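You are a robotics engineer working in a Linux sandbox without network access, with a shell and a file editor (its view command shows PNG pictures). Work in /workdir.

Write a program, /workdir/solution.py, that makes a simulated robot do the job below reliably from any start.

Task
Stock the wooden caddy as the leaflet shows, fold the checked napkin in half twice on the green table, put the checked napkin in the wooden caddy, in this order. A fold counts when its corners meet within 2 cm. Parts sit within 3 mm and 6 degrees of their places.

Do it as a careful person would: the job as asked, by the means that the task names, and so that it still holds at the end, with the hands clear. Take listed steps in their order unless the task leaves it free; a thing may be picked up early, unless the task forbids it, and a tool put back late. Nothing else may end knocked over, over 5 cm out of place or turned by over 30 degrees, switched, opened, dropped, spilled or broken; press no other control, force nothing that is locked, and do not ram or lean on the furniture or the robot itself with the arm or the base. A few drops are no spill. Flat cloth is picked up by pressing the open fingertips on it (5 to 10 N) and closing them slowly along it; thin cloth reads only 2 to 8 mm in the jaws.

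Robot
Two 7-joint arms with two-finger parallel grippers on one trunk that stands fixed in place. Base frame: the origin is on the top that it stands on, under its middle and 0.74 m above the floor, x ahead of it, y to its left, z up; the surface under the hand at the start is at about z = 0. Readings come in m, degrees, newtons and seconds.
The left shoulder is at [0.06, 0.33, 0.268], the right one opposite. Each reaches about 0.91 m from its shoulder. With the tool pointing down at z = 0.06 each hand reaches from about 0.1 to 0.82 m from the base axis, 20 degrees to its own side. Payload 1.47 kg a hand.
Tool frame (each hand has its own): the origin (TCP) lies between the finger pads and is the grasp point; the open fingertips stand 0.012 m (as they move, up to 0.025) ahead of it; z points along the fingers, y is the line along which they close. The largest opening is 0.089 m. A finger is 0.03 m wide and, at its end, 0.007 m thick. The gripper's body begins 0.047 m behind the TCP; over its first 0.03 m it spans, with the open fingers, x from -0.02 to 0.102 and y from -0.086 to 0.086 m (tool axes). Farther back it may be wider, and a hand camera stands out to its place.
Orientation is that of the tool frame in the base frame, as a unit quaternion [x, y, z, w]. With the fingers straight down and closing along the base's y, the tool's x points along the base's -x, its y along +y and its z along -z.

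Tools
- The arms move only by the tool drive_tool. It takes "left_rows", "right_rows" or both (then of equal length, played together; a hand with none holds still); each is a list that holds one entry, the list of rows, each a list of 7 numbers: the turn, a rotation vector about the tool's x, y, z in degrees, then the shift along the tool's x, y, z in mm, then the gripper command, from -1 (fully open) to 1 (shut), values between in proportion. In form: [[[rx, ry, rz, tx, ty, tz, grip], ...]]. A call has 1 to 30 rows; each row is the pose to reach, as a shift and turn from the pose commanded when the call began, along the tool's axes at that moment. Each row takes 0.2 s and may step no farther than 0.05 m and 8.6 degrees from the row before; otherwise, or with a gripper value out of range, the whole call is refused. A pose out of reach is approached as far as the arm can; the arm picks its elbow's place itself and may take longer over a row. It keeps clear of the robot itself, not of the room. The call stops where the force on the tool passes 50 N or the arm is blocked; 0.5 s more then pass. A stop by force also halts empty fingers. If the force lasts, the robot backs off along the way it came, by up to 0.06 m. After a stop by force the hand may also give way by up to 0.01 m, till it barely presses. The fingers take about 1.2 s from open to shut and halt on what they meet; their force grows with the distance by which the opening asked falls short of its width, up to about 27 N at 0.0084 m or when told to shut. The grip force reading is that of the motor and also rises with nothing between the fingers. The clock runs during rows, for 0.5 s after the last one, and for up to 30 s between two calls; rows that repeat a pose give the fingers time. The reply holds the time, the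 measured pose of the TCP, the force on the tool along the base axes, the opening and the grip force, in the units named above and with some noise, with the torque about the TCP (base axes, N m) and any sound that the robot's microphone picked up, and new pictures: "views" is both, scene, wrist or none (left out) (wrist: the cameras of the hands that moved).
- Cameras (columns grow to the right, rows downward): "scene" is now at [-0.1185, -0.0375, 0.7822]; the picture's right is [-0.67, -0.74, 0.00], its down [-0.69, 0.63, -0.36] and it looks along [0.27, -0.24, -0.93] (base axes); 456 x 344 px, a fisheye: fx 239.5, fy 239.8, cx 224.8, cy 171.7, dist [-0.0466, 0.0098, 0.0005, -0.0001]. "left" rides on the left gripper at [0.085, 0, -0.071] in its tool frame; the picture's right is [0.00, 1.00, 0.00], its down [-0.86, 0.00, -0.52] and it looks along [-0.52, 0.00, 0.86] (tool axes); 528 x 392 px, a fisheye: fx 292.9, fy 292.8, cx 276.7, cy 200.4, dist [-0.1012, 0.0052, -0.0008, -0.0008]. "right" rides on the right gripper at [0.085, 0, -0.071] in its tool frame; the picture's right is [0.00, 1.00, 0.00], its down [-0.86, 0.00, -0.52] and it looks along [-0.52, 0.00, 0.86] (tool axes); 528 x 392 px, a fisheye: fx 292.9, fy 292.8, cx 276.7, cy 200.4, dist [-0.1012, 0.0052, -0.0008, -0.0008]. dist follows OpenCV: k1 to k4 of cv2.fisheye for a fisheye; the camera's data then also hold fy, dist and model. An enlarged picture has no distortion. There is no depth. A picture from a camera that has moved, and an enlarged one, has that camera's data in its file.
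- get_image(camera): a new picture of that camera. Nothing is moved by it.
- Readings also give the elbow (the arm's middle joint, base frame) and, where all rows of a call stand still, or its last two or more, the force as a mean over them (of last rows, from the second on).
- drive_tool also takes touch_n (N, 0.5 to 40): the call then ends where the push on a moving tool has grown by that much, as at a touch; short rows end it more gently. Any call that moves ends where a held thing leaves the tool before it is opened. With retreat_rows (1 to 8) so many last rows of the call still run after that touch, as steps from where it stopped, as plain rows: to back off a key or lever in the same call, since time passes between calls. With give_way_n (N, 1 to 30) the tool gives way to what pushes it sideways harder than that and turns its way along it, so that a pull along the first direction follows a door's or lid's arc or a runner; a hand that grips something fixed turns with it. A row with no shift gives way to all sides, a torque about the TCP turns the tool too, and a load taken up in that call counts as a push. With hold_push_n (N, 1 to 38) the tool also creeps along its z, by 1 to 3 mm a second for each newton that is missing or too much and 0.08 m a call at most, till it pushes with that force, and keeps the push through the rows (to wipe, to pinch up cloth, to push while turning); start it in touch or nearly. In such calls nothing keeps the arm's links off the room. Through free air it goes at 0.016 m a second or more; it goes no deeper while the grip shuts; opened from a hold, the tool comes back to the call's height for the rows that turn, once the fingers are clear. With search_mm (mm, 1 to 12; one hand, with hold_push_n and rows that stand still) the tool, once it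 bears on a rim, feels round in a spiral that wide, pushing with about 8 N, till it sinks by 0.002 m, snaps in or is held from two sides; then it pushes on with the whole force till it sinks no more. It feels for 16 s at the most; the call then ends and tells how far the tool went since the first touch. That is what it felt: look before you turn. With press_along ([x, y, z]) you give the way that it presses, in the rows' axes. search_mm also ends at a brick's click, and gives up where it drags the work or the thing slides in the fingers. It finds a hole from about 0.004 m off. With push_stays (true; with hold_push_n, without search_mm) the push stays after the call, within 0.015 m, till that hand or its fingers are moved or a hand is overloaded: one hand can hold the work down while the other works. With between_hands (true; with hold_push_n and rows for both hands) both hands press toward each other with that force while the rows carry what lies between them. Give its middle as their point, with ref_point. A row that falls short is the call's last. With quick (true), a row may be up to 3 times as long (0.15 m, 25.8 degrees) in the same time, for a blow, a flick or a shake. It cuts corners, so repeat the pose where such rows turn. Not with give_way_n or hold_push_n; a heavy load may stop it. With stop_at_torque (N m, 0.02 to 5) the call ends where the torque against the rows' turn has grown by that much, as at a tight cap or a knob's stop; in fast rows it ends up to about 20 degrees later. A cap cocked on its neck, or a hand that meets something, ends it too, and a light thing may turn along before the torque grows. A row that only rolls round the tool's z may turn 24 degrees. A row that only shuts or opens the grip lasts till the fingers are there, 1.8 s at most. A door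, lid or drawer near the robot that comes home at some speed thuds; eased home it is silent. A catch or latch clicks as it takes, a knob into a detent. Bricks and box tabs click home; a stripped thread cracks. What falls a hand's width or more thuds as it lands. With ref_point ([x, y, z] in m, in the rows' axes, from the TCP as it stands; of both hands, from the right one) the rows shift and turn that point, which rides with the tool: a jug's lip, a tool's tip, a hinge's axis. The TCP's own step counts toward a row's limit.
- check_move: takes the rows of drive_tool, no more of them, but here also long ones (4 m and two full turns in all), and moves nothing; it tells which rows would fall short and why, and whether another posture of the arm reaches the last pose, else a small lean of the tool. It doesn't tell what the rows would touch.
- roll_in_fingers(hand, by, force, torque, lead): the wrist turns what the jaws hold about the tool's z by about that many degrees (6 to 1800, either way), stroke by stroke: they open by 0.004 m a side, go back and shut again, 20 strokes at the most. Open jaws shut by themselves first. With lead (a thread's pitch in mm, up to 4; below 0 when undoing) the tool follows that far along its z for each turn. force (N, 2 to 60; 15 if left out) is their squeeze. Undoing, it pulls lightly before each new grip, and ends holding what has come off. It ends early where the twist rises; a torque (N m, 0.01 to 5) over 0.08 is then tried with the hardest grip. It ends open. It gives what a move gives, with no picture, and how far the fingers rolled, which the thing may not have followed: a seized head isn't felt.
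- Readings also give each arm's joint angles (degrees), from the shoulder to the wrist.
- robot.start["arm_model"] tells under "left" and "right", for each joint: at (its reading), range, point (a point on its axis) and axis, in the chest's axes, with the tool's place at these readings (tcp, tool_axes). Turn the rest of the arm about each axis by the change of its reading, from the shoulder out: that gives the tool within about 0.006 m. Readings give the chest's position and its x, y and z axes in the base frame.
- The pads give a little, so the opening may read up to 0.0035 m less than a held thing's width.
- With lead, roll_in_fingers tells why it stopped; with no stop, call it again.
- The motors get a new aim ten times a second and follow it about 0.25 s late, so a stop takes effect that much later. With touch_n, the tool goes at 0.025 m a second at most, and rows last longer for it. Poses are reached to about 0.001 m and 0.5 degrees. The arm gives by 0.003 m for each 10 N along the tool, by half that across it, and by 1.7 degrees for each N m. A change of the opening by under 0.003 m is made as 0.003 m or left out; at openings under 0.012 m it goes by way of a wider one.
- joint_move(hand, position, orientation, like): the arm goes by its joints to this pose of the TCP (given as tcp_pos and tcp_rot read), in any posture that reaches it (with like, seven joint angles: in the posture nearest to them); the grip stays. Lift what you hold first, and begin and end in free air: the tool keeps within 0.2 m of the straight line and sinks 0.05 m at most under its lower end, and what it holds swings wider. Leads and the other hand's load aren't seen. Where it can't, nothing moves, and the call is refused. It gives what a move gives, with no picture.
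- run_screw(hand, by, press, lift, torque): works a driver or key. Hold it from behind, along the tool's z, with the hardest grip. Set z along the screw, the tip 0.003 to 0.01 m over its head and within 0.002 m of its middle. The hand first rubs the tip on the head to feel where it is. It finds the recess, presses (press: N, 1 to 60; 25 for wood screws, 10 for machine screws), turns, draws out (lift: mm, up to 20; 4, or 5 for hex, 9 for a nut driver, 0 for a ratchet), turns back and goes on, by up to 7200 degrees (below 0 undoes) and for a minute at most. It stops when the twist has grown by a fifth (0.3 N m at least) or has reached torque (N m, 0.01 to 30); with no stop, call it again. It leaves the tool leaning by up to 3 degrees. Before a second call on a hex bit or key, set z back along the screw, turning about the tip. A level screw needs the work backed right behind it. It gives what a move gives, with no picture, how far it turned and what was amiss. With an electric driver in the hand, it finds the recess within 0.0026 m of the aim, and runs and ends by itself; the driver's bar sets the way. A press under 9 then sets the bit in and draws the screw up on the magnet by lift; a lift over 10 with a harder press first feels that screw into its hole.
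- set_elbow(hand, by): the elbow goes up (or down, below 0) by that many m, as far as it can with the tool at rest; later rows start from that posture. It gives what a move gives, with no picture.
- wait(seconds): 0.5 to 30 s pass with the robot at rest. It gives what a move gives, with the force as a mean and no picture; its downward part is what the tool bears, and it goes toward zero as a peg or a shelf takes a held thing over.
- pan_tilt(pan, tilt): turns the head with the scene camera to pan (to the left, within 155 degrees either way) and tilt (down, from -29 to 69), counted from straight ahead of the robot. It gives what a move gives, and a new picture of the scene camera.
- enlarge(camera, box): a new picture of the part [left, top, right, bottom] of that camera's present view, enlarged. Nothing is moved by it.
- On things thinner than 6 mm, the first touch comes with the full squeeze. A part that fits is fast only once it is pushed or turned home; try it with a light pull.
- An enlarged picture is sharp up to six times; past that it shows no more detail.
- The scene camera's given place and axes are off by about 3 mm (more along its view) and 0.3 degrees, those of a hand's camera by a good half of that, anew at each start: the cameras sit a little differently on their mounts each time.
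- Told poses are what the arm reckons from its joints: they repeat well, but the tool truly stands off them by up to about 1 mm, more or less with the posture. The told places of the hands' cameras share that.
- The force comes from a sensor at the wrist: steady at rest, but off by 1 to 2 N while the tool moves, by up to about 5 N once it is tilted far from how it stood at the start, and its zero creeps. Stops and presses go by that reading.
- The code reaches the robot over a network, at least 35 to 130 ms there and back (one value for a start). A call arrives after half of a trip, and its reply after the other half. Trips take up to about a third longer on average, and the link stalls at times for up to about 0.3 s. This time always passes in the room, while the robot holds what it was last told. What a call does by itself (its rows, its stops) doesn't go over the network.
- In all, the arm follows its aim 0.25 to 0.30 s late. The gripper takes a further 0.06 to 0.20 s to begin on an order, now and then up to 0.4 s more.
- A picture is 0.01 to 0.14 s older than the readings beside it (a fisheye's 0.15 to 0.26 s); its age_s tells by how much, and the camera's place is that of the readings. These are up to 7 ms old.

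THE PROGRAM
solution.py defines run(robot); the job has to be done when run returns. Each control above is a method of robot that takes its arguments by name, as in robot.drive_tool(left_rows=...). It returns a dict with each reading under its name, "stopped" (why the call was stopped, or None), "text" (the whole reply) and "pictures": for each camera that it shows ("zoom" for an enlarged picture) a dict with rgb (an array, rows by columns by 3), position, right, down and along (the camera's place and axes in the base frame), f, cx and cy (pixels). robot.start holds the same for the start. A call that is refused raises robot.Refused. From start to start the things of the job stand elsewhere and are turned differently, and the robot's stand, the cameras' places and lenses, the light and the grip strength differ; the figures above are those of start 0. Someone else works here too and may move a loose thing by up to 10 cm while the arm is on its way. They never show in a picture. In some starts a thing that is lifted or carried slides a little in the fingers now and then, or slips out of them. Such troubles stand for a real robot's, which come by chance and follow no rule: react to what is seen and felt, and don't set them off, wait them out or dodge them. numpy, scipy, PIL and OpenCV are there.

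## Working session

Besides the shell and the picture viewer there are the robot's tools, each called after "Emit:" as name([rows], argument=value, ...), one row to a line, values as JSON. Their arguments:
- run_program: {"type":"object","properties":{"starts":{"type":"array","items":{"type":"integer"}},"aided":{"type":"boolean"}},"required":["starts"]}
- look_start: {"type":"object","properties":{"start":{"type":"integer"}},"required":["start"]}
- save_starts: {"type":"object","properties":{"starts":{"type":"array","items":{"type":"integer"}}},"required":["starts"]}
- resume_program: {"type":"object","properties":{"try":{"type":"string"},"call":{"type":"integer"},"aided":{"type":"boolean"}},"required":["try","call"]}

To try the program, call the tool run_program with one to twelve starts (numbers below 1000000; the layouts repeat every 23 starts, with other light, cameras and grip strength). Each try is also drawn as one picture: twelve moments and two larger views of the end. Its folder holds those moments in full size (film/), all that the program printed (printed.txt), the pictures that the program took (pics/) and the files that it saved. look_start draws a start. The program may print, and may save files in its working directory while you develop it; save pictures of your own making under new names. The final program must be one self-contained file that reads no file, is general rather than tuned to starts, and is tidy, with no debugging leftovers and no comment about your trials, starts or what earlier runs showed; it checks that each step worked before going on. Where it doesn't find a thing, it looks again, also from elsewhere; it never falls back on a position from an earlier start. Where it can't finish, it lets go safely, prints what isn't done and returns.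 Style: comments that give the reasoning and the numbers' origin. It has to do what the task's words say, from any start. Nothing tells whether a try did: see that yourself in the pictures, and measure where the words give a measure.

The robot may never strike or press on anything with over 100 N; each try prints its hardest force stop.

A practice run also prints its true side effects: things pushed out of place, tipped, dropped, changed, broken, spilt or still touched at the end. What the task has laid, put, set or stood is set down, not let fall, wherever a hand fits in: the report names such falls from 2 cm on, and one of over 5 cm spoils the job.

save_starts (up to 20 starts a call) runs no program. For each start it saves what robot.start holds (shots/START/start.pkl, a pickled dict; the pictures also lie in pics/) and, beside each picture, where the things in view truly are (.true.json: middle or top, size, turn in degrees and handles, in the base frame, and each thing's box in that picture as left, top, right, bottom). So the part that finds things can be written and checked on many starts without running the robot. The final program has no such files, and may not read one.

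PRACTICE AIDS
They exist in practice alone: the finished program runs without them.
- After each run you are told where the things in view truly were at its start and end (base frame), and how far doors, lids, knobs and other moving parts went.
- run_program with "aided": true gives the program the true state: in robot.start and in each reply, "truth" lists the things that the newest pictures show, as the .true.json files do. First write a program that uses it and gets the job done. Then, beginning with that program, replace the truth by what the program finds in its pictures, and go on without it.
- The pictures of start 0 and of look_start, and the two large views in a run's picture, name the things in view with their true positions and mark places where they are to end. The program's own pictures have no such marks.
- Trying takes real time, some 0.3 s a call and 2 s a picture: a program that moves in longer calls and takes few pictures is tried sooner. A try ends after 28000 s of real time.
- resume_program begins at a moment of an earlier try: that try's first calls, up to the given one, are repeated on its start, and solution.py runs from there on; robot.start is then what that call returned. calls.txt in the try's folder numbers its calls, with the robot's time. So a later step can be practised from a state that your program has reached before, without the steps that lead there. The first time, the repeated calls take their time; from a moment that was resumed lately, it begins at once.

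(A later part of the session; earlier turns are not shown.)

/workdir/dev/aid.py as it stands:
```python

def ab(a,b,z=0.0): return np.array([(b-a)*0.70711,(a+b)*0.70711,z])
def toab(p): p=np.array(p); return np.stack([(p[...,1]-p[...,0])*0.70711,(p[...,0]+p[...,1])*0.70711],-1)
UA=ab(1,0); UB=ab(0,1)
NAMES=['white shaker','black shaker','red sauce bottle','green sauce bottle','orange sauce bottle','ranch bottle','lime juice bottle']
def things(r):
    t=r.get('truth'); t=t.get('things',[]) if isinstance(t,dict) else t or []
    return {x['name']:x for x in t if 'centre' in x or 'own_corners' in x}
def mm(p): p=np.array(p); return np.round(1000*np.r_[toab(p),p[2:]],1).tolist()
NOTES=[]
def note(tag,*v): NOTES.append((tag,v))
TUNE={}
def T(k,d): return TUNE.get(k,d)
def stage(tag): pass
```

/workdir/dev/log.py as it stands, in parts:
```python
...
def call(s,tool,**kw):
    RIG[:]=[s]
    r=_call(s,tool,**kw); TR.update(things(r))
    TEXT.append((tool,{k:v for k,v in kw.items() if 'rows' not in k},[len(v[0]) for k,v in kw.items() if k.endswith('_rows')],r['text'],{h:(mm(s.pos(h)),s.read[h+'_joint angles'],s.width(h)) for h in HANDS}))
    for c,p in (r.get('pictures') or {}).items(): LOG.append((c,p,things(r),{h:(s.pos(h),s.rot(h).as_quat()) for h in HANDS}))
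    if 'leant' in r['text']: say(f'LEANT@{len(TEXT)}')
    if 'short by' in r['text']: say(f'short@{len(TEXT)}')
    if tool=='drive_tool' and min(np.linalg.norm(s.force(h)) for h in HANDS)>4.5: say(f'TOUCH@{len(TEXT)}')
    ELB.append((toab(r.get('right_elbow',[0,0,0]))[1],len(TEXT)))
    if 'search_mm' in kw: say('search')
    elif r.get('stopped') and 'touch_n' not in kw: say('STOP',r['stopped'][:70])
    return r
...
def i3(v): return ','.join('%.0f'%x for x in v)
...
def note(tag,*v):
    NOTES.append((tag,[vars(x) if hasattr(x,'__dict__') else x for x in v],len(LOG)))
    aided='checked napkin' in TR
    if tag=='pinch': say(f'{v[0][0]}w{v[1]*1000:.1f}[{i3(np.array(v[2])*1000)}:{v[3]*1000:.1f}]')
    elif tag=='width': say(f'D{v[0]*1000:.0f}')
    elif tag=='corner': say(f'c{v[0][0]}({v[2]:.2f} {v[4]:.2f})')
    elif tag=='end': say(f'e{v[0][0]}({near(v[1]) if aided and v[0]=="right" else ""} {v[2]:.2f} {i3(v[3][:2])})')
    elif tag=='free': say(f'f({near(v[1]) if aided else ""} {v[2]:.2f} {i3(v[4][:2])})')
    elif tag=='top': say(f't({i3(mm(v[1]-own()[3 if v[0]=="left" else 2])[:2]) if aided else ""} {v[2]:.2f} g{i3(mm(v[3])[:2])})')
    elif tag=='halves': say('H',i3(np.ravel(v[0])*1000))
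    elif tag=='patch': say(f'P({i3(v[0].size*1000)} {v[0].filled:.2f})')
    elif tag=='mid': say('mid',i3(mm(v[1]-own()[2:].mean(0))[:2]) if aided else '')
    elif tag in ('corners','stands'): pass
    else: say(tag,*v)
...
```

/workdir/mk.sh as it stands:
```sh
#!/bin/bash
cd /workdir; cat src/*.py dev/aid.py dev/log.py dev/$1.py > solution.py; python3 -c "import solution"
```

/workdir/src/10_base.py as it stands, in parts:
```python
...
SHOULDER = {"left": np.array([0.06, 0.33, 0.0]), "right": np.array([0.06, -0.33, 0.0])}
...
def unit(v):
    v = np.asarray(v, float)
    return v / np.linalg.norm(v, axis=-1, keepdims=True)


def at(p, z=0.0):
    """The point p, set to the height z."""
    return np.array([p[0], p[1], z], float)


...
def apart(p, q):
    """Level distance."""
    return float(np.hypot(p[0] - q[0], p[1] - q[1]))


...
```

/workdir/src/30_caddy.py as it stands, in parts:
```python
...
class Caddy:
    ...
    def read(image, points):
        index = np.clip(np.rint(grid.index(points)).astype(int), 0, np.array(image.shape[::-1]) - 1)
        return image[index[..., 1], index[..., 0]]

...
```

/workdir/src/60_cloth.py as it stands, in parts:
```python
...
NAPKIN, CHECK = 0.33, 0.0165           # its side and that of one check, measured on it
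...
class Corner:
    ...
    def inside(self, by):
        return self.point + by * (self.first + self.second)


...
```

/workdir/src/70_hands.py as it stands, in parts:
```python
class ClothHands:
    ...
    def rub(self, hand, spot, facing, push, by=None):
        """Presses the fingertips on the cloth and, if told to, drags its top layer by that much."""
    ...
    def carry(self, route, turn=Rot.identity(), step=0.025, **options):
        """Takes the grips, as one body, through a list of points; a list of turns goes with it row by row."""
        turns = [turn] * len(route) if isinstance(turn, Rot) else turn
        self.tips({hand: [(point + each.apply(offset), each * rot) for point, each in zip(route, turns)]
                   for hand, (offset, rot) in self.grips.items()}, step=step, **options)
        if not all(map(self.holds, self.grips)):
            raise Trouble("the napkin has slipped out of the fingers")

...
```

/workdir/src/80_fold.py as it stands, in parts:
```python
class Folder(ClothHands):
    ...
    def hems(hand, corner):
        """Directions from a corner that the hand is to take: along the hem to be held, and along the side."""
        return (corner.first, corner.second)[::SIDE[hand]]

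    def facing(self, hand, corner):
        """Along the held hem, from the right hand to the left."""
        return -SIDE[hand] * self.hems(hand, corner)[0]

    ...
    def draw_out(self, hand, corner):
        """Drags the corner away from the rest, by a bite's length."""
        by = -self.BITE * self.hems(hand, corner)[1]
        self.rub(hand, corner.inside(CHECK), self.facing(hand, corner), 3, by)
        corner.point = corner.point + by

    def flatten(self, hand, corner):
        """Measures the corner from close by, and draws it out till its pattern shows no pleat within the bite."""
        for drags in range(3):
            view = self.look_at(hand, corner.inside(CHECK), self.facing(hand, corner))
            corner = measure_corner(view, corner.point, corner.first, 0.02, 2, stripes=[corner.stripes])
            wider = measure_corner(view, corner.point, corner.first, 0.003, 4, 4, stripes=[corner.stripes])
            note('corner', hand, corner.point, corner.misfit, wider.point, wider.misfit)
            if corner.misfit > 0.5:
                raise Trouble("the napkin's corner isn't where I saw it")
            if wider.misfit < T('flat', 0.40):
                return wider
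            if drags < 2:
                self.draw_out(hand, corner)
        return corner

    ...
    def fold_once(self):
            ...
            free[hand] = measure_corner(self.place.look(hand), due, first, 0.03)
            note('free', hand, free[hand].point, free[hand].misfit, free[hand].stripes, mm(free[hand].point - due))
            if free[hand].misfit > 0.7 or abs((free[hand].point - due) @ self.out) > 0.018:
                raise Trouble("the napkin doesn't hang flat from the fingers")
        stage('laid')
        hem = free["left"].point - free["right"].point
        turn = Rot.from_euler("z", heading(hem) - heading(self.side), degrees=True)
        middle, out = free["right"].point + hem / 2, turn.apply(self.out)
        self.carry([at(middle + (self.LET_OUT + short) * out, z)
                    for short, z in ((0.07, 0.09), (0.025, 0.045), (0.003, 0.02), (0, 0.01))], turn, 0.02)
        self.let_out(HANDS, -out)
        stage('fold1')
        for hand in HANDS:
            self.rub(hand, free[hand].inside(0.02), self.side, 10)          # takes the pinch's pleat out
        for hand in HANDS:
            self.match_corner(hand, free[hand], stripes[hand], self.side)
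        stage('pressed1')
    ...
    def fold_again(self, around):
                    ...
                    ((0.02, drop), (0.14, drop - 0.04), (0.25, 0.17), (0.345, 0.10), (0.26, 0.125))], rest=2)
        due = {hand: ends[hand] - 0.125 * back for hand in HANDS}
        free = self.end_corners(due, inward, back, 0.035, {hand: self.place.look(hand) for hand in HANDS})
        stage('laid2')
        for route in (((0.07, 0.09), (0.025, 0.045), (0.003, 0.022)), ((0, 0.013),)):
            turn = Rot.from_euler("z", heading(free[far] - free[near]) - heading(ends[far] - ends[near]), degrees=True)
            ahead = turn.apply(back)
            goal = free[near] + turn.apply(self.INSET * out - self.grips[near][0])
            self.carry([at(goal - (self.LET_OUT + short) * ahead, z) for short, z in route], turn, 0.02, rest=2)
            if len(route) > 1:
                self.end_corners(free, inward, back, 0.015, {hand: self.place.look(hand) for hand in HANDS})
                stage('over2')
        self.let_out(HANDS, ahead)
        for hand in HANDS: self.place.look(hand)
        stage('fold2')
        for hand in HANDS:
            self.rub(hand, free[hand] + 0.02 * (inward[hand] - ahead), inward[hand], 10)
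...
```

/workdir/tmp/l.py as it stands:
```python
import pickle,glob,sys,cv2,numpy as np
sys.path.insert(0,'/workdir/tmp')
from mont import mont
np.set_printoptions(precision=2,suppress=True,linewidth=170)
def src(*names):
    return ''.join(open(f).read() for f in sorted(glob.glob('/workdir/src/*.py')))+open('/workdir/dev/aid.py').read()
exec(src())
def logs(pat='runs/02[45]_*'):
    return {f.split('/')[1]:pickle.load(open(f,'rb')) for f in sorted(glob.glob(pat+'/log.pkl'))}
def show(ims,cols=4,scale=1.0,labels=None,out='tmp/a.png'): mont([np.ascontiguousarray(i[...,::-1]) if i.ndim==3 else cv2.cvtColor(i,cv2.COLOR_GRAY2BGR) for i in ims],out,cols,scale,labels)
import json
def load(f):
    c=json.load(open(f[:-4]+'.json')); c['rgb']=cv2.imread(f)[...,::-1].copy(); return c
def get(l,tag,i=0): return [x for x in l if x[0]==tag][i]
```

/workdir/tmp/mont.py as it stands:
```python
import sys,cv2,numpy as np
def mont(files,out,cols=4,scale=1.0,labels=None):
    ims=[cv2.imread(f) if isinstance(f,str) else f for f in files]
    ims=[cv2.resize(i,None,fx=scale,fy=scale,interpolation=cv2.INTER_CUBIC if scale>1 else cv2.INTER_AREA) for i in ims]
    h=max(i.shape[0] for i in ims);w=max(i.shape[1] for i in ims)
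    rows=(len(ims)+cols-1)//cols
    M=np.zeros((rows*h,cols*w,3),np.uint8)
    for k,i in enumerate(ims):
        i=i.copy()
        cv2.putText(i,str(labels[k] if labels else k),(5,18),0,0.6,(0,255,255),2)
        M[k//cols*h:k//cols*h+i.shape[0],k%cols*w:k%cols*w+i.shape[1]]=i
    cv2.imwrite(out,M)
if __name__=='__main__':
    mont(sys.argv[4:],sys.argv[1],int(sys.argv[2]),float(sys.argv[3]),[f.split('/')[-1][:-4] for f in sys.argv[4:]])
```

View /workdir/tmp/a.png

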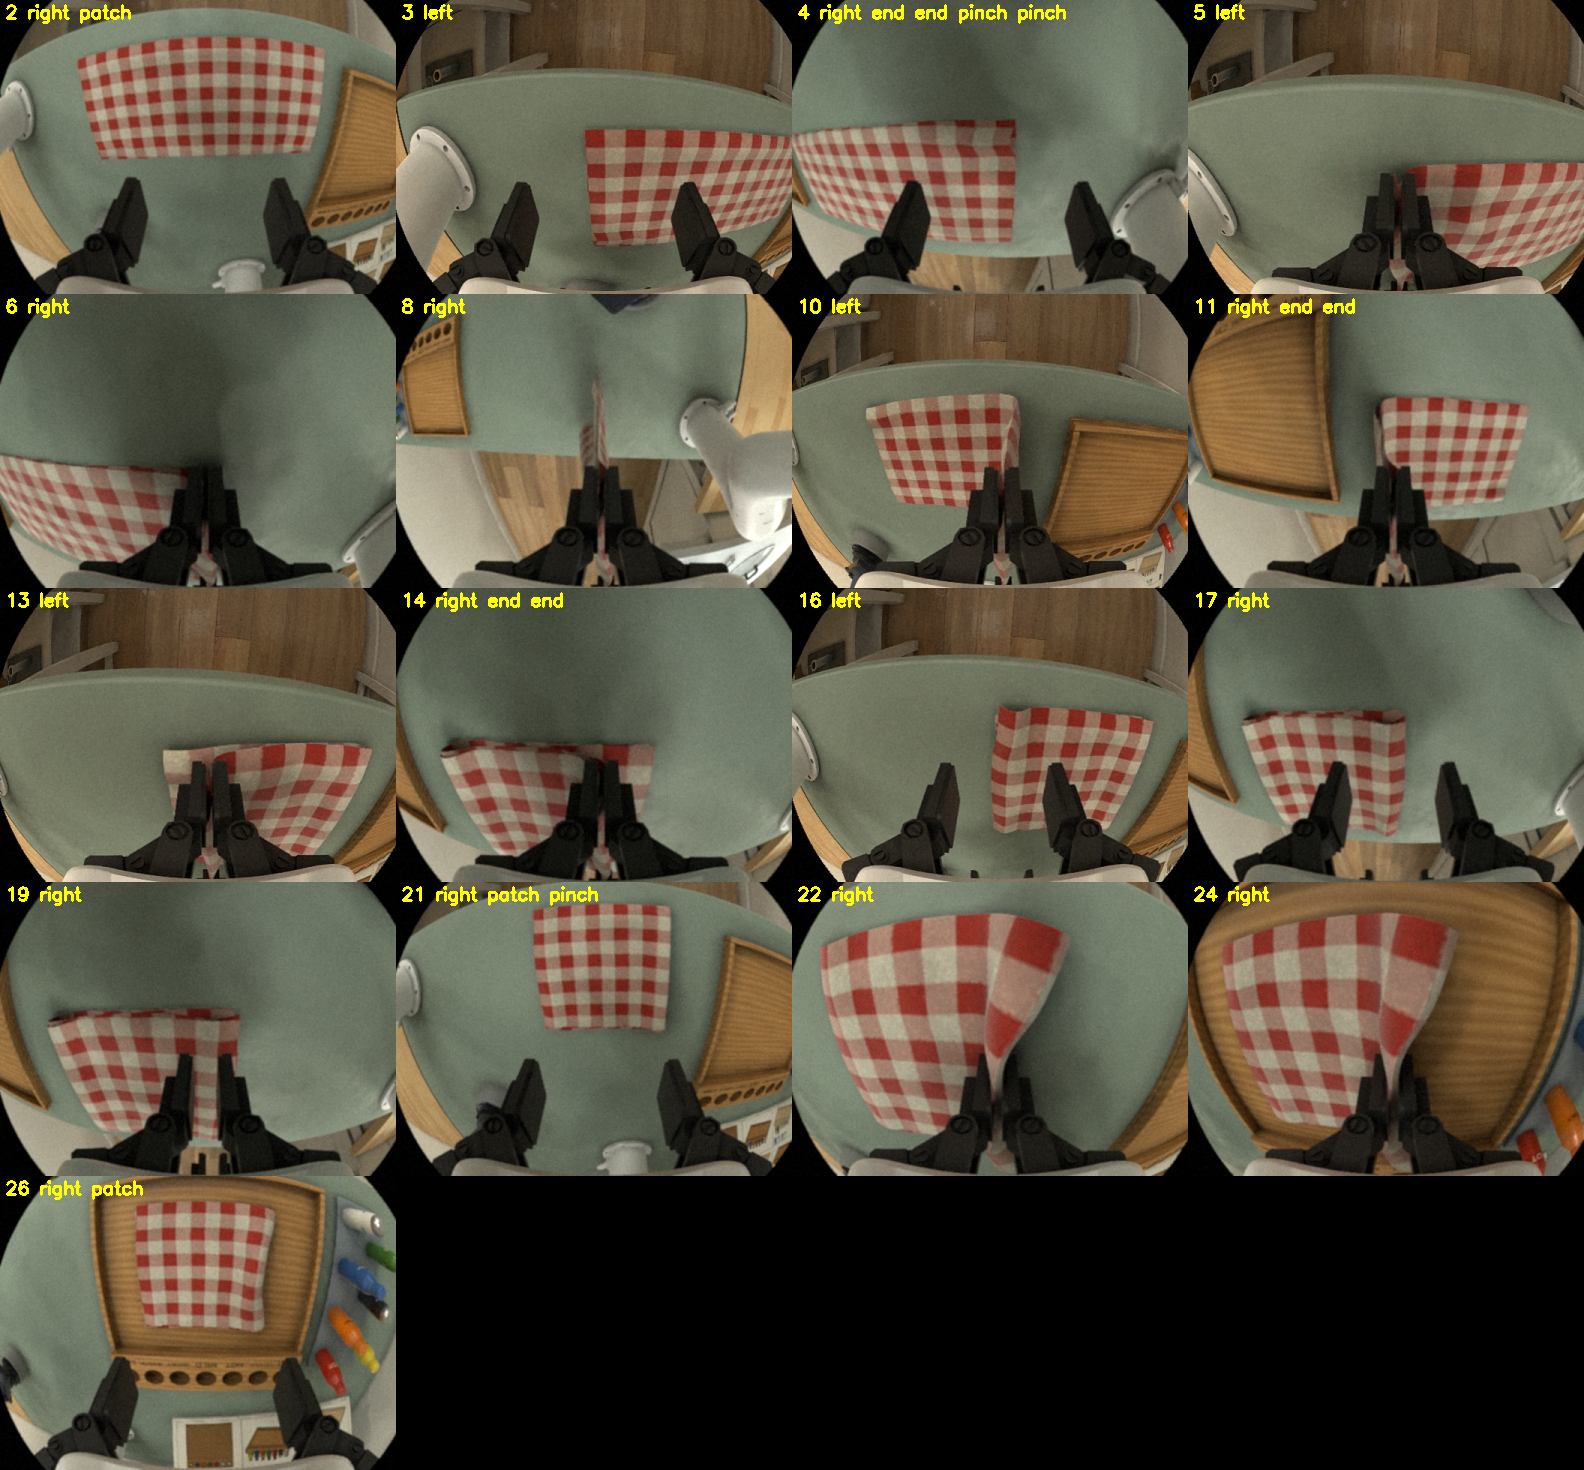

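```bash
cd /workdir && python3 - <<'E'
s=open('src/80_fold.py').read()
s=s.replace('''        """Drags the corner away from the rest, by a bite's length."""
        by = -self.BITE * self.hems(hand, corner)[1]
        self.rub(hand, corner.inside(CHECK), self.facing(hand, corner), 3, by)
        corner.point = corner.point + by
''','''        """Drags the corner away from the rest, by a bite's length, but not under the shoulder, where no hand gets."""
        goal = corner.point - self.BITE * self.hems(hand, corner)[1]
        goal += max(0, 0.215 - apart(goal, SHOULDER[hand])) * unit(at(goal - SHOULDER[hand]))
        self.rub(hand, corner.inside(CHECK), self.facing(hand, corner), 3, goal - corner.point)
        corner.point = goal
''')
s=s.replace("T('flat', 0.40)","T('flat', 0.47)")
s=s.replace("self.carry([at(middle + (self.LET_OUT + short) * out, z)","self.carry([at(middle + (0.028 + short) * out, z)")
s=s.replace("goal - (self.LET_OUT + short) * ahead","goal - (0.035 + short) * ahead")
open('src/80_fold.py','w').write(s)
s=open('dev/log.py').read()
s=s.replace("if tool=='drive_tool' and min(","if tool=='drive_tool' and 'hold_push_n' not in kw and min(")
s=s.replace("[{i3(np.array(v[2])*1000)}:","[{i3(np.array(v[2])[::2]*1000)}:")
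open('dev/log.py','w').write(s)
E
./mk.sh e4
```

```text
(no output)
```

Emit:
run_program(starts=[55,56,57,58,59,60,61,62,63,64], aided=true)

```text
start 55: the program ran to its end; ended at 141 s after 93 calls; force stops 0; side effects: none; picture: runs/059_start55/film.png
truly, at the start (base frame, m): white shaker middle [0.717, -0.297, 0.048], turned 135.0 degrees; black shaker middle [0.674, -0.419, 0.048], turned 135.0 degrees; red sauce bottle middle [0.552, -0.462, 0.055], turned 135.0 degrees; green sauce bottle middle [0.729, -0.364, 0.055], turned 135.0 degrees; orange sauce bottle middle [0.607, -0.407, 0.055], turned 135.0 degrees; ranch bottle middle [0.662, -0.352, 0.055], turned 135.0 degrees; lime juice bottle middle [0.619, -0.474, 0.055], turned 135.0 degrees; checked napkin middle [0.194, 0.027, 0.014], its own corners [[0.247, 0.031, 0.001], [0.231, -0.055, 0.004], [0.12, -0.092, 0.001], [0.168, 0.155, 0.001]], 35% lying open; green table top [0.214, -0.26, 0.0], turned 135.0 degrees; wooden caddy top [0.508, -0.227, 0.006], turned 135.0 degrees; table caddy leaflet middle [0.329, -0.606, 0.133], turned 120.0 degrees; wooden caddy middle [0.486, -0.249, 0.015], turned 135.0 degrees; bottle board middle [0.654, -0.399, 0.004], turned 135.0 degrees
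truly, at the end (base frame, m): black shaker middle [0.674, -0.419, 0.048], turned 135.0 degrees; red sauce bottle middle [0.552, -0.462, 0.055], turned 135.0 degrees; orange sauce bottle middle [0.607, -0.407, 0.055], turned 135.0 degrees; ranch bottle middle [0.662, -0.352, 0.055], turned 135.0 degrees; lime juice bottle middle [0.619, -0.474, 0.055], turned 135.0 degrees; checked napkin middle [0.305, 0.058, 0.001], its own corners [[0.129, 0.11, 0.001], [0.372, -0.112, 0.001], [0.378, -0.108, 0.004], [0.147, 0.131, 0.002]], 50% lying open; green table top [0.214, -0.26, 0.0], turned 135.0 degrees; wooden caddy top [0.508, -0.227, 0.006], turned 135.0 degrees; soup bowl middle [0.368, 0.679, 0.194], turned -135.0 degrees; wooden caddy middle [0.486, -0.249, 0.015], turned 135.0 degrees
cr(0.47 0.81) cr(0.19 0.41) cl(0.23 0.71) cl(0.25 0.98) cl(0.22 0.92) lw2.4[12,8:0.9] rw2.4[7:1.3] D309 f(0:0,2 0.34 4,-4) f(1:1,1 0.31 3,-1) 
 fold1@78 3,27 1,13 | t(-4,-28 0.67 g3,9) t(4,-9 0.83 g-3,2) 
 pressed1@89 2,28 -1,7 | P(352,170 0.91) TROUBLE the first fold isn't even elb-327@70 real 411

start 56: the program ran to its end; ended at 215 s after 149 calls; force stops 0; side effects: none; picture: runs/059_start56/film.png
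truly, at the start (base frame, m): white shaker middle [0.717, -0.297, 0.048], turned 135.0 degrees; black shaker middle [0.674, -0.419, 0.048], turned 135.0 degrees; red sauce bottle middle [0.552, -0.462, 0.055], turned 135.0 degrees; green sauce bottle middle [0.729, -0.364, 0.055], turned 135.0 degrees; orange sauce bottle middle [0.607, -0.407, 0.055], turned 135.0 degrees; ranch bottle middle [0.662, -0.352, 0.055], turned 135.0 degrees; lime juice bottle middle [0.619, -0.474, 0.055], turned 135.0 degrees; checked napkin middle [0.194, 0.027, 0.014], its own corners [[0.247, 0.031, 0.001], [0.231, -0.055, 0.004], [0.12, -0.092, 0.001], [0.168, 0.155, 0.001]], 35% lying open; green table top [0.214, -0.26, 0.0], turned 135.0 degrees; wooden caddy top [0.508, -0.227, 0.006], turned 135.0 degrees; table caddy leaflet middle [0.297, -0.539, 0.133], turned 148.0 degrees; wooden caddy middle [0.486, -0.249, 0.015], turned 135.0 degrees
truly, at the end (base frame, m): white shaker middle [0.717, -0.297, 0.048], turned 135.0 degrees; black shaker middle [0.674, -0.419, 0.048], turned 135.0 degrees; red sauce bottle middle [0.552, -0.462, 0.055], turned 135.0 degrees; green sauce bottle middle [0.729, -0.364, 0.055], turned 135.0 degrees; orange sauce bottle middle [0.607, -0.407, 0.055], turned 135.0 degrees; ranch bottle middle [0.662, -0.352, 0.055], turned 135.0 degrees; lime juice bottle middle [0.619, -0.474, 0.055], turned 135.0 degrees; checked napkin middle [0.506, -0.216, 0.013], its own corners [[0.409, -0.227, 0.014], [0.41, -0.19, 0.009], [0.376, -0.199, 0.008], [0.423, -0.213, 0.009]], 25% lying open; green table top [0.214, -0.26, 0.0], turned 135.0 degrees; wooden caddy top [0.508, -0.227, 0.006], turned 135.0 degrees; wooden caddy middle [0.486, -0.249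, 0.015], turned 135.0 degrees; bottle board middle [0.654, -0.399, 0.004], turned 135.0 degrees; table caddy leaflet middle [0.297, -0.539, 0.133], turned 148.0 degrees; soup bowl middle [0.368, 0.679, 0.194], turned -135.0 degrees
cr(0.32 0.78) cr(0.19 0.38) cl(0.23 0.69) cl(0.24 0.92) cl(0.23 0.85) lw2.4[-7:1.3] rw2.4[5:1.3] D313 f(0:1,1 0.32 2,-4) f(1:0,0 0.27 -0,1) 
 fold1@77 -7,13 -1,6 | t(4,-11 0.71 g2,6) t(2,-10 0.76 g-3,3) 
 pressed1@88 -5,13 -1,8 | P(347,169 0.93) el( 0.12 -1,1) er(0:-0,-2 0.08 -5,-1) lw3.7[20,13,-4:0.7] rw2.7[-8,-11,8:2.0] 
 pinched2 1,16,2 -1,8,3 J-159 | 
 hung 1,16,2 -15,-25,14 J-150 | el( 0.13 7,8) er(2:-1,-0 0.14 -1,-2) 
 laid2 1,16,2 -21,-34,6 J-161 | el( 0.16 -2,1) er(2:1,1 0.23 1,0) 
 over2 1,16,2 -23,-34,5 J-142 | 
 fold2@122 -22,-35 -35,-6 -41,-20 M47 | 
 pressed2@130 -23,-35 -26,-5 -32,-23 M42 | P(178,181 0.87) rw3.7[-1:2.5] 
 pinched@140 -23,-38 -26,-4 -28,-24 M44 | 
 in@144 18,-31 -26,-7 -26,-26 M50 | P(178,174 0.89) 
 tray@149 18,-30 -26,-7 -26,-27 M49 | elb-319@69 real 695

start 57: the program ran to its end; ended at 204 s after 137 calls; force stops 1, the hardest at 60 N; side effects: none; picture: runs/059_start57/film.png
truly, at the start (base frame, m): white shaker middle [0.717, -0.297, 0.048], turned 135.0 degrees; black shaker middle [0.674, -0.419, 0.048], turned 135.0 degrees; red sauce bottle middle [0.552, -0.462, 0.055], turned 135.0 degrees; green sauce bottle middle [0.729, -0.364, 0.055], turned 135.0 degrees; orange sauce bottle middle [0.607, -0.407, 0.055], turned 135.0 degrees; ranch bottle middle [0.662, -0.352, 0.055], turned 135.0 degrees; lime juice bottle middle [0.619, -0.474, 0.055], turned 135.0 degrees; checked napkin middle [0.194, 0.027, 0.014], its own corners [[0.247, 0.031, 0.001], [0.231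, -0.055, 0.004], [0.12, -0.092, 0.001], [0.168, 0.155, 0.001]], 35% lying open; green table top [0.214, -0.26, 0.0], turned 135.0 degrees; wooden caddy top [0.508, -0.227, 0.006], turned 135.0 degrees; table caddy leaflet middle [0.293, -0.552, 0.133], turned 147.0 degrees; wooden caddy middle [0.486, -0.249, 0.015], turned 135.0 degrees
truly, at the end (base frame, m): white shaker middle [0.717, -0.297, 0.048], turned 135.0 degrees; red sauce bottle middle [0.552, -0.462, 0.055], turned 135.0 degrees; green sauce bottle middle [0.729, -0.364, 0.055], turned 135.0 degrees; orange sauce bottle middle [0.607, -0.407, 0.055], turned 135.0 degrees; ranch bottle middle [0.662, -0.352, 0.055], turned 135.0 degrees; lime juice bottle middle [0.619, -0.474, 0.055], turned 135.0 degrees; checked napkin middle [0.375, 0.1, 0.005], its own corners [[0.42, 0.133, 0.001], [0.277, 0.125, 0.002], [0.26, 0.067, 0.005], [0.275, 0.074, 0.002]], 26% lying open; green table top [0.214, -0.26, 0.0], turned 135.0 degrees; wooden caddy top [0.508, -0.227, 0.006], turned 135.0 degrees; wooden caddy middle [0.486, -0.249, 0.015], turned 135.0 degrees
cr(0.34 0.79) cr(0.17 0.40) cl(0.21 0.61) cl(0.23 0.91) cl(0.23 0.92) lw2.3[18,10,-21,-0:1.1] rw2.0[0:1.3] D316 f(0:5,1 0.38 2,-7) f(1:-1,-0 0.29 -4,4) 
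 fold1@89 -8,13 -1,5 | t(9,-11 0.68 g3,7) t(1,-9 0.83 g-4,5) 
 pressed1@100 -8,12 -1,6 | P(346,171 0.92) el( 0.12 -3,1) er(0:0,-2 0.05 -4,2) lw4.1[22,9:1.0] rw2.0[-17,-6:2.2] 
 pinched2 -26,11,18 1,6,2 J-161 | 
 hung -52,-139,92 1,-17,4 J-153 | el( 0.40 18,-22) er(2:-48,-6 0.46 -33,40) 
 laid2 -40,-106,110 -23,-55,1 J-162 | el( 0.52 2,2) er(2:-18,-1 0.55 23,5) 
 over2 1,-130,34 -29,-52,1 J-160 | 
 fold2@133 24,-140 -28,-52 | short@135 TOUCH@136 STOP stopped in row 5 (left hand): the force on the tool passed its limit a TROUBLE stopped in row 5 (left hand): the force on the tool passed its limit at 60 N (the readings are from after the stop) (hand on the other arm); the commanded pose is now the measured one elb-316@81 real 649

start 58: the program ran to its end; ended at 141 s after 92 calls; force stops 0; side effects: none; picture: runs/059_start58/film.png
truly, at the start (base frame, m): white shaker middle [0.717, -0.297, 0.048], turned 135.0 degrees; black shaker middle [0.674, -0.419, 0.048], turned 135.0 degrees; red sauce bottle middle [0.552, -0.462, 0.055], turned 135.0 degrees; green sauce bottle middle [0.729, -0.364, 0.055], turned 135.0 degrees; orange sauce bottle middle [0.607, -0.407, 0.055], turned 135.0 degrees; ranch bottle middle [0.662, -0.352, 0.055], turned 135.0 degrees; lime juice bottle middle [0.619, -0.474, 0.055], turned 135.0 degrees; checked napkin middle [0.194, 0.027, 0.014], its own corners [[0.247, 0.031, 0.001], [0.231, -0.055, 0.004], [0.12, -0.092, 0.001], [0.168, 0.155, 0.001]], 35% lying open; green table top [0.214, -0.26, 0.0], turned 135.0 degrees; wooden caddy top [0.508, -0.227, 0.006], turned 135.0 degrees; table caddy leaflet middle [0.359, -0.606, 0.133], turned 116.0 degrees; wooden caddy middle [0.486, -0.249,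 0.015], turned 135.0 degrees; bottle board middle [0.654, -0.399, 0.004], turned 135.0 degrees
truly, at the end (base frame, m): white shaker middle [0.717, -0.297, 0.048], turned 135.0 degrees; black shaker middle [0.674, -0.419, 0.048], turned 135.0 degrees; red sauce bottle middle [0.552, -0.462, 0.055], turned 135.0 degrees; green sauce bottle middle [0.729, -0.364, 0.055], turned 135.0 degrees; orange sauce bottle middle [0.607, -0.407, 0.055], turned 135.0 degrees; ranch bottle middle [0.662, -0.352, 0.055], turned 135.0 degrees; lime juice bottle middle [0.619, -0.474, 0.055], turned 135.0 degrees; checked napkin middle [0.313, 0.06, 0.002], its own corners [[0.136, 0.11, 0.001], [0.385, -0.109, 0.001], [0.386, -0.11, 0.002], [0.142, 0.119, 0.005]], 51% lying open; green table top [0.214, -0.26, 0.0], turned 135.0 degrees; wooden caddy top [0.508, -0.227, 0.006], turned 135.0 degrees; soup bowl middle [0.368, 0.679, 0.194], turned -135.0 degrees; wooden caddy middle [0.486, -0.249, 0.015], turned 135.0 degrees
cr(0.35 0.76) cr(0.23 0.37) cl(0.21 0.60) cl(0.22 0.81) cl(0.20 0.78) lw2.5[1:1.3] rw2.5[4:1.3] D311 f(0:-0,-1 0.36 0,-7) f(1:2,0 0.26 2,2) 
 fold1@77 4,22 -0,13 | t(-4,-10 0.59 g1,7) t(2,-0 0.54 g1,-1) 
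 pressed1@88 2,11 -1,0 | P(350,169 0.90) TROUBLE the first fold isn't even elb-319@69 real 406

start 59: the program ran to its end; ended at 220 s after 155 calls; force stops 0; side effects: none; picture: runs/059_start59/film.png
truly, at the start (base frame, m): white shaker middle [0.717, -0.297, 0.048], turned 135.0 degrees; black shaker middle [0.674, -0.419, 0.048], turned 135.0 degrees; red sauce bottle middle [0.552, -0.462, 0.055], turned 135.0 degrees; green sauce bottle middle [0.729, -0.364, 0.055], turned 135.0 degrees; orange sauce bottle middle [0.607, -0.407, 0.055], turned 135.0 degrees; ranch bottle middle [0.662, -0.352, 0.055], turned 135.0 degrees; lime juice bottle middle [0.619, -0.474, 0.055], turned 135.0 degrees; checked napkin middle [0.194, 0.027, 0.014], its own corners [[0.247, 0.031, 0.001], [0.231, -0.055, 0.004], [0.12, -0.092, 0.001], [0.168, 0.155, 0.001]], 35% lying open; green table top [0.214, -0.26, 0.0], turned 135.0 degrees; wooden caddy top [0.508, -0.227, 0.006], turned 135.0 degrees; table caddy leaflet middle [0.33, -0.631, 0.133], turned 139.0 degrees; wooden caddy middle [0.486, -0.249, 0.015], turned 135.0 degrees; bottle board middle [0.654, -0.399, 0.004], turned 135.0 degrees
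truly, at the end (base frame, m): white shaker middle [0.717, -0.297, 0.048], turned 135.0 degrees; black shaker middle [0.674, -0.419, 0.048], turned 135.0 degrees; red sauce bottle middle [0.552, -0.462, 0.055], turned 135.0 degrees; green sauce bottle middle [0.729, -0.364, 0.055], turned 135.0 degrees; orange sauce bottle middle [0.607, -0.407, 0.055], turned 135.0 degrees; ranch bottle middle [0.662, -0.352, 0.055], turned 135.0 degrees; lime juice bottle middle [0.619, -0.474, 0.055], turned 135.0 degrees; checked napkin middle [0.506, -0.223, 0.011], its own corners [[0.397, -0.219, 0.008], [0.394, -0.224, 0.008], [0.392, -0.223, 0.007], [0.397, -0.219, 0.009]], 25% lying open; green table top [0.214, -0.26, 0.0], turned 135.0 degrees; wooden caddy top [0.508, -0.227, 0.006], turned 135.0 degrees; wooden caddy middle [0.486, -0.249, 0.015], turned 135.0 degrees; bottle board middle [0.654, -0.399, 0.004], turned 135.0 degrees; table caddy leaflet middle [0.33, -0.631, 0.133], turned 139.0 degrees; soup bowl middle [0.368, 0.679, 0.194], turned -135.0 degrees
cr(0.29 0.78) cr(0.19 0.44) cl(0.19 0.55) cl(0.17 0.70) cl(0.18 0.77) lw2.4[-19,11,10,-18,-1:1.8] rw2.4[0:1.3] D312 f(0:4,-0 0.33 2,-5) f(1:0,1 0.29 -3,7) 
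 fold1@81 1,17 0,6 | t(3,-4 0.41 g-0,7) t(-1,-23 0.72 g-3,2) 
 pressed1@92 -1,4 2,22 | P(338,169 0.96) el( 0.10 3,-2) er(0:1,-1 0.08 -1,0) lw4.1[9,17,-10,-18,8:1.8] rw3.7[-25,13,6,-1,2:2.1] 
 pinched2 -1,2,5 2,22,1 J-160 | 
 hung -1,2,5 -4,14,2 J-149 | el( 0.22 11,-12) er(1:1,1 0.16 6,4) 
 laid2 -0,1,4 -5,-2,0 J-161 | el( 0.36 -5,6) er(1:3,1 0.30 1,-0) 
 over2 -0,3,5 -5,-2,0 J-142 | 
 fold2@128 -6,-3 -4,6 -11,4 M12 | 
 pressed2@136 -6,-3 11,5 11,5 M18 | P(172,177 0.92) rw4.8[11:2.5] 
 pinched@146 -7,-3 7,7 8,6 M17 | 
 in@150 1,-1 1,6 1,5 M7 | P(165,172 0.92) 
 tray@155 2,-1 1,6 1,6 M7 | elb-330@73 real 742

start 60: the program ran to its end; ended at 215 s after 150 calls; force stops 0; side effects: none; picture: runs/059_start60/film.png
truly, at the start (base frame, m): white shaker middle [0.717, -0.297, 0.048], turned 135.0 degrees; black shaker middle [0.674, -0.419, 0.048], turned 135.0 degrees; red sauce bottle middle [0.552, -0.462, 0.055], turned 135.0 degrees; green sauce bottle middle [0.729, -0.364, 0.055], turned 135.0 degrees; orange sauce bottle middle [0.607, -0.407, 0.055], turned 135.0 degrees; ranch bottle middle [0.662, -0.352, 0.055], turned 135.0 degrees; lime juice bottle middle [0.619, -0.474, 0.055], turned 135.0 degrees; checked napkin middle [0.194, 0.027, 0.014], its own corners [[0.247, 0.031, 0.001], [0.231, -0.055, 0.004], [0.12, -0.092, 0.001], [0.168, 0.155, 0.001]], 35% lying open; green table top [0.214, -0.26, 0.0], turned 135.0 degrees; wooden caddy top [0.508, -0.227, 0.006], turned 135.0 degrees; table caddy leaflet middle [0.286, -0.662, 0.133], turned 147.0 degrees; wooden caddy middle [0.486, -0.249, 0.015], turned 135.0 degrees
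truly, at the end (base frame, m): white shaker middle [0.717, -0.297, 0.048], turned 135.0 degrees; black shaker middle [0.674, -0.419, 0.048], turned 135.0 degrees; red sauce bottle middle [0.552, -0.462, 0.055], turned 135.0 degrees; green sauce bottle middle [0.729, -0.364, 0.055], turned 135.0 degrees; orange sauce bottle middle [0.607, -0.407, 0.055], turned 135.0 degrees; ranch bottle middle [0.662, -0.352, 0.055], turned 135.0 degrees; lime juice bottle middle [0.619, -0.474, 0.055], turned 135.0 degrees; checked napkin middle [0.504, -0.226, 0.01], its own corners [[0.394, -0.219, 0.008], [0.393, -0.222, 0.008], [0.389, -0.224, 0.007], [0.395, -0.218, 0.01]], 25% lying open; green table top [0.214, -0.26, 0.0], turned 135.0 degrees; wooden caddy top [0.508, -0.227, 0.006], turned 135.0 degrees; wooden caddy middle [0.486, -0.249, 0.015], turned 135.0 degrees; bottle board middle [0.654, -0.399, 0.004], turned 135.0 degrees
cr(0.31 0.80) cr(0.16 0.37) cl(0.20 0.71) cl(0.22 0.94) cl(0.22 0.97) lw2.4[13,-9,-5:1.2] rw2.4[2:1.3] D313 f(0:1,-0 0.45 7,-7) f(1:-2,-1 0.29 4,-4) 
 fold1@79 1,22 -3,8 | t(-1,-7 0.49 g1,7) t(-1,-1 0.40 g-0,2) 
 pressed1@90 -1,6 -3,-1 | P(341,169 0.95) el( 0.12 0,2) er(0:-0,-3 0.12 -1,-1) lw3.5[22,1:1.1] rw3.5[-13,-9:2.1] 
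 pinched2 0,0,4 -2,-2,0 J-158 | 
 hung 1,1,5 -12,6,0 J-148 | el( 0.15 4,-8) er(1:1,-1 0.18 6,3) 
 laid2 0,0,4 -5,-8,0 J-160 | el( 0.25 -1,3) er(1:-0,-4 0.38 -1,-4) 
 over2 -1,1,4 -6,-7,0 J-139 | 
 fold2@123 -5,-6 -7,3 -19,2 M19 | 
 pressed2@131 -6,-7 -0,3 -1,2 M12 | P(169,174 0.94) rw4.9[7:2.5] 
 pinched@141 -4,-7 1,4 1,3 M13 | 
 in@145 1,-4 1,4 1,4 M9 | P(166,170 0.92) 
 tray@150 1,-4 1,4 1,3 M9 | elb-322@71 real 676

start 61: the program ran to its end; ended at 140 s after 94 calls; force stops 0; side effects: none; picture: runs/059_start61/film.png
truly, at the start (base frame, m): white shaker middle [0.717, -0.297, 0.048], turned 135.0 degrees; black shaker middle [0.674, -0.419, 0.048], turned 135.0 degrees; red sauce bottle middle [0.552, -0.462, 0.055], turned 135.0 degrees; green sauce bottle middle [0.729, -0.364, 0.055], turned 135.0 degrees; orange sauce bottle middle [0.607, -0.407, 0.055], turned 135.0 degrees; ranch bottle middle [0.662, -0.352, 0.055], turned 135.0 degrees; lime juice bottle middle [0.619, -0.474, 0.055], turned 135.0 degrees; checked napkin middle [0.194, 0.027, 0.014], its own corners [[0.247, 0.031, 0.001], [0.231, -0.055, 0.004], [0.12, -0.092, 0.001], [0.168, 0.155, 0.001]], 35% lying open; green table top [0.214, -0.26, 0.0], turned 135.0 degrees; wooden caddy top [0.508, -0.227, 0.006], turned 135.0 degrees; table caddy leaflet middle [0.321, -0.571, 0.133], turned 128.0 degrees; wooden caddy middle [0.486, -0.249, 0.015], turned 135.0 degrees
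truly, at the end (base frame, m): black shaker middle [0.674, -0.419, 0.048], turned 135.0 degrees; red sauce bottle middle [0.552, -0.462, 0.055], turned 135.0 degrees; orange sauce bottle middle [0.607, -0.407, 0.055], turned 135.0 degrees; ranch bottle middle [0.662, -0.352, 0.055], turned 135.0 degrees; lime juice bottle middle [0.619, -0.474, 0.055], turned 135.0 degrees; checked napkin middle [0.31, 0.051, 0.002], its own corners [[0.135, 0.103, 0.001], [0.378, -0.118, 0.001], [0.388, -0.112, 0.002], [0.151, 0.121, 0.002]], 50% lying open; green table top [0.214, -0.26, 0.0], turned 135.0 degrees; wooden caddy top [0.508, -0.227, 0.006], turned 135.0 degrees; soup bowl middle [0.368, 0.679, 0.194], turned -135.0 degrees; wooden caddy middle [0.486, -0.249, 0.015], turned 135.0 degrees
cr(0.27 0.74) cr(0.20 0.36) cl(0.19 0.61) cl(0.19 0.78) cl(0.19 0.77) lw2.5[17,8:0.8] rw2.5[-3:1.3] D314 f(0:3,3 0.37 1,-3) f(1:-1,-0 0.26 -3,2) 
 fold1@79 3,27 -2,15 | t(-0,-21 0.69 g3,4) t(3,-15 0.82 g-2,4) 
 pressed1@90 1,24 -3,11 | P(354,170 0.92) TROUBLE the first fold isn't even elb-328@71 real 396

start 62: the program ran to its end; ended at 158 s after 102 calls; force stops 0; side effects: none; picture: runs/059_start62/film.png
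truly, at the start (base frame, m): white shaker middle [0.717, -0.297, 0.048], turned 135.0 degrees; black shaker middle [0.674, -0.419, 0.048], turned 135.0 degrees; red sauce bottle middle [0.552, -0.462, 0.055], turned 135.0 degrees; green sauce bottle middle [0.729, -0.364, 0.055], turned 135.0 degrees; orange sauce bottle middle [0.607, -0.407, 0.055], turned 135.0 degrees; ranch bottle middle [0.662, -0.352, 0.055], turned 135.0 degrees; lime juice bottle middle [0.619, -0.474, 0.055], turned 135.0 degrees; checked napkin middle [0.194, 0.027, 0.014], its own corners [[0.247, 0.031, 0.001], [0.231, -0.055, 0.004], [0.12, -0.092, 0.001], [0.168, 0.155, 0.001]], 35% lying open; green table top [0.214, -0.26, 0.0], turned 135.0 degrees; wooden caddy top [0.508, -0.227, 0.006], turned 135.0 degrees; table caddy leaflet middle [0.292, -0.649, 0.133], turned 134.0 degrees; wooden caddy middle [0.486, -0.249, 0.015], turned 135.0 degrees; bottle board middle [0.654, -0.399, 0.004], turned 135.0 degrees
truly, at the end (base frame, m): black shaker middle [0.674, -0.419, 0.048], turned 135.0 degrees; red sauce bottle middle [0.552, -0.462, 0.055], turned 135.0 degrees; orange sauce bottle middle [0.607, -0.407, 0.055], turned 135.0 degrees; ranch bottle middle [0.662, -0.352, 0.055], turned 135.0 degrees; lime juice bottle middle [0.619, -0.474, 0.055], turned 135.0 degrees; checked napkin middle [0.313, 0.065, 0.001], its own corners [[0.137, 0.117, 0.001], [0.381, -0.105, 0.001], [0.391, -0.097, 0.002], [0.151, 0.13, 0.002]], 50% lying open; green table top [0.214, -0.26, 0.0], turned 135.0 degrees; wooden caddy top [0.508, -0.227, 0.006], turned 135.0 degrees; soup bowl middle [0.368, 0.679, 0.194], turned -135.0 degrees; wooden caddy middle [0.486, -0.249, 0.015],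 turned 135.0 degrees
cr(0.29 0.70) cr(0.21 0.35) cl(0.23 0.65) cl(0.23 0.89) cl(0.23 0.98) lw2.1[8:1.3] rw2.4[20,-5:0.7] D312 f(0:1,0 0.34 5,-7) f(1:0,0 0.28 2,-0) 
 fold1@87 -1,22 -2,12 | t(-1,-20 0.63 g2,7) t(3,-16 0.84 g-3,5) 
 pressed1@98 -1,19 -1,13 | P(354,169 0.91) TROUBLE the first fold isn't even elb-313@79 real 422

start 63: the program ran to its end; ended at 223 s after 149 calls; force stops 0; side effects: none; picture: runs/059_start63/film.png
truly, at the start (base frame, m): white shaker middle [0.717, -0.297, 0.048], turned 135.0 degrees; black shaker middle [0.674, -0.419, 0.048], turned 135.0 degrees; red sauce bottle middle [0.552, -0.462, 0.055], turned 135.0 degrees; green sauce bottle middle [0.729, -0.364, 0.055], turned 135.0 degrees; orange sauce bottle middle [0.607, -0.407, 0.055], turned 135.0 degrees; ranch bottle middle [0.662, -0.352, 0.055], turned 135.0 degrees; lime juice bottle middle [0.619, -0.474, 0.055], turned 135.0 degrees; checked napkin middle [0.194, 0.027, 0.014], its own corners [[0.247, 0.031, 0.001], [0.231, -0.055, 0.004], [0.12, -0.092, 0.001], [0.168, 0.155, 0.001]], 35% lying open; green table top [0.214, -0.26, 0.0], turned 135.0 degrees; wooden caddy top [0.508, -0.227, 0.006], turned 135.0 degrees; table caddy leaflet middle [0.272, -0.558, 0.133], turned 147.0 degrees; wooden caddy middle [0.486, -0.249, 0.015], turned 135.0 degrees; bottle board middle [0.654, -0.399, 0.004], turned 135.0 degrees
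truly, at the end (base frame, m): white shaker middle [0.717, -0.297, 0.048], turned 135.0 degrees; black shaker middle [0.674, -0.419, 0.048], turned 135.0 degrees; red sauce bottle middle [0.552, -0.462, 0.055], turned 135.0 degrees; green sauce bottle middle [0.729, -0.364, 0.055], turned 135.0 degrees; orange sauce bottle middle [0.607, -0.407, 0.055], turned 135.0 degrees; ranch bottle middle [0.662, -0.352, 0.055], turned 135.0 degrees; lime juice bottle middle [0.619, -0.474, 0.055], turned 135.0 degrees; checked napkin middle [0.5, -0.223, 0.01], its own corners [[0.393, -0.22, 0.009], [0.389, -0.221, 0.008], [0.386, -0.223, 0.007], [0.393, -0.217, 0.01]], 24% lying open; green table top [0.214, -0.26, 0.0], turned 135.0 degrees; wooden caddy top [0.508, -0.227, 0.006], turned 135.0 degrees; wooden caddy middle [0.486, -0.249, 0.015], turned 135.0 degrees; bottle board middle [0.654, -0.399, 0.004], turned 135.0 degrees; table caddy leaflet middle [0.272, -0.558, 0.133], turned 147.0 degrees
cr(0.30 0.70) cr(0.19 0.36) cl(0.22 0.66) cl(0.24 1.04) cl(0.25 1.07) lw2.4[0:1.3] rw2.1[4:1.3] D311 f(0:2,0 0.40 1,-7) f(1:-1,3 0.28 -2,4) 
 fold1@77 1,21 1,5 | t(-1,-7 0.48 g-0,7) t(-0,0 0.41 g-2,-0) 
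 pressed1@88 -1,6 -2,4 | P(343,168 0.93) el( 0.17 0,-0) er(0:0,0 0.12 -1,-1) lw3.8[28,13,-4:0.4] rw3.5[-3,-4,-6:1.7] 
 pinched2 -0,7,2 -2,1,0 J-158 | 
 hung 1,7,2 -8,8,0 J-150 | el( 0.31 6,-10) er(1:2,1 0.19 8,6) 
 laid2 1,7,2 -5,-6,-1 J-161 | el( 0.75 -4,7) er(1:2,2 0.35 0,-0) 
 over2 -0,7,2 -6,-6,-1 J-139 | 
 fold2@122 -6,-6 -3,6 -4,3 M12 | 
 pressed2@130 -6,-6 1,5 -1,4 M13 | P(170,174 0.93) rw5.6[4:2.5] 
 pinched@140 -5,-5 2,5 -0,4 M12 | 
 in@144 1,-4 0,6 -2,4 M10 | P(165,170 0.91) 
 tray@149 1,-4 0,6 -2,4 M10 | elb-325@69 real 682

start 64: the program ran to its end; ended at 156 s after 99 calls; force stops 0; side effects: none; picture: runs/059_start64/film.png
truly, at the start (base frame, m): white shaker middle [0.717, -0.297, 0.048], turned 135.0 degrees; black shaker middle [0.674, -0.419, 0.048], turned 135.0 degrees; red sauce bottle middle [0.552, -0.462, 0.055], turned 135.0 degrees; green sauce bottle middle [0.729, -0.364, 0.055], turned 135.0 degrees; orange sauce bottle middle [0.607, -0.407, 0.055], turned 135.0 degrees; ranch bottle middle [0.662, -0.352, 0.055], turned 135.0 degrees; lime juice bottle middle [0.619, -0.474, 0.055], turned 135.0 degrees; checked napkin middle [0.194, 0.027, 0.014], its own corners [[0.247, 0.031, 0.001], [0.231, -0.055, 0.004], [0.12, -0.092, 0.001], [0.168, 0.155, 0.001]], 35% lying open; green table top [0.214, -0.26, 0.0], turned 135.0 degrees; wooden caddy top [0.508, -0.227, 0.006], turned 135.0 degrees; table caddy leaflet middle [0.284, -0.571, 0.133], turned 121.0 degrees; wooden caddy middle [0.486, -0.249, 0.015], turned 135.0 degrees
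truly, at the end (base frame, m): white shaker middle [0.717, -0.297, 0.048], turned 135.0 degrees; black shaker middle [0.674, -0.419, 0.048], turned 135.0 degrees; red sauce bottle middle [0.552, -0.462, 0.055], turned 135.0 degrees; orange sauce bottle middle [0.607, -0.407, 0.055], turned 135.0 degrees; ranch bottle middle [0.662, -0.352, 0.055], turned 135.0 degrees; lime juice bottle middle [0.619, -0.474, 0.055], turned 135.0 degrees; checked napkin middle [0.306, 0.045, 0.002], its own corners [[0.133, 0.106, 0.001], [0.369, -0.129, 0.001], [0.366, -0.132, 0.001], [0.151, 0.123, 0.002]], 49% lying open; green table top [0.214, -0.26, 0.0], turned 135.0 degrees; wooden caddy top [0.508, -0.227, 0.006], turned 135.0 degrees; soup bowl middle [0.368, 0.679, 0.194], turned -135.0 degrees; wooden caddy middle [0.486, -0.249, 0.015], turned 135.0 degrees
cr(0.32 0.80) cr(0.20 0.40) cl(0.20 0.64) cl(0.21 0.87) cl(0.21 1.00) lw2.3[11,-2:1.0] rw2.3[7:1.3] D311 f(0:2,-1 0.38 4,-6) f(1:-0,1 0.32 1,4) 
 fold1@78 4,27 0,14 | t(-3,-28 0.66 g3,10) t(5,15 0.62 g-8,-19) t(1,32 0.39 g4,-9) 
 pressed1@95 -1,25 0,-4 | P(354,169 0.91) TROUBLE the first fold isn't even elb-325@70 real 432
```

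```bash
cd /workdir && cat > tmp/n.py <<'E'
# n.py runs(comma, glob) tags(comma) cols scale [crop]: hand pictures tied to notes with these tags
exec(open('tmp/l.py').read())
ims=[];lab=[]
for pat in sys.argv[1].split(','):
  for d in sorted(glob.glob(f'runs/{pat}*')):
    LOG,N=pickle.load(open(d+'/log.pkl','rb'))
    seen=set()
    for t,v,k in N:
        if t in sys.argv[2].split(','):
            i=k-1
            while i>=0 and (LOG[i][0]=='scene' or (isinstance(v,list) and len(v) and isinstance(v[0],str) and v[0] in('left','right') and LOG[i][0]!=v[0])): i-=1
            if i in seen: continue
            seen.add(i); im=np.clip(LOG[i][1]['rgb']*1.3,0,255).astype(np.uint8)
            if len(sys.argv)>5: x0,y0,x1,y1=map(int,sys.argv[5].split(',')); im=im[y0:y1,x0:x1]
            ims.append(im); lab.append(f'{d[-2:]} {i} {LOG[i][0][0]} {t}')
show(ims,int(sys.argv[3]),float(sys.argv[4]),lab)
E
python3 tmp/n.py 059_start55,059_start61,057_start53 corner,top 7 0.7 110,40,440,330
```

```text
(no output)
```

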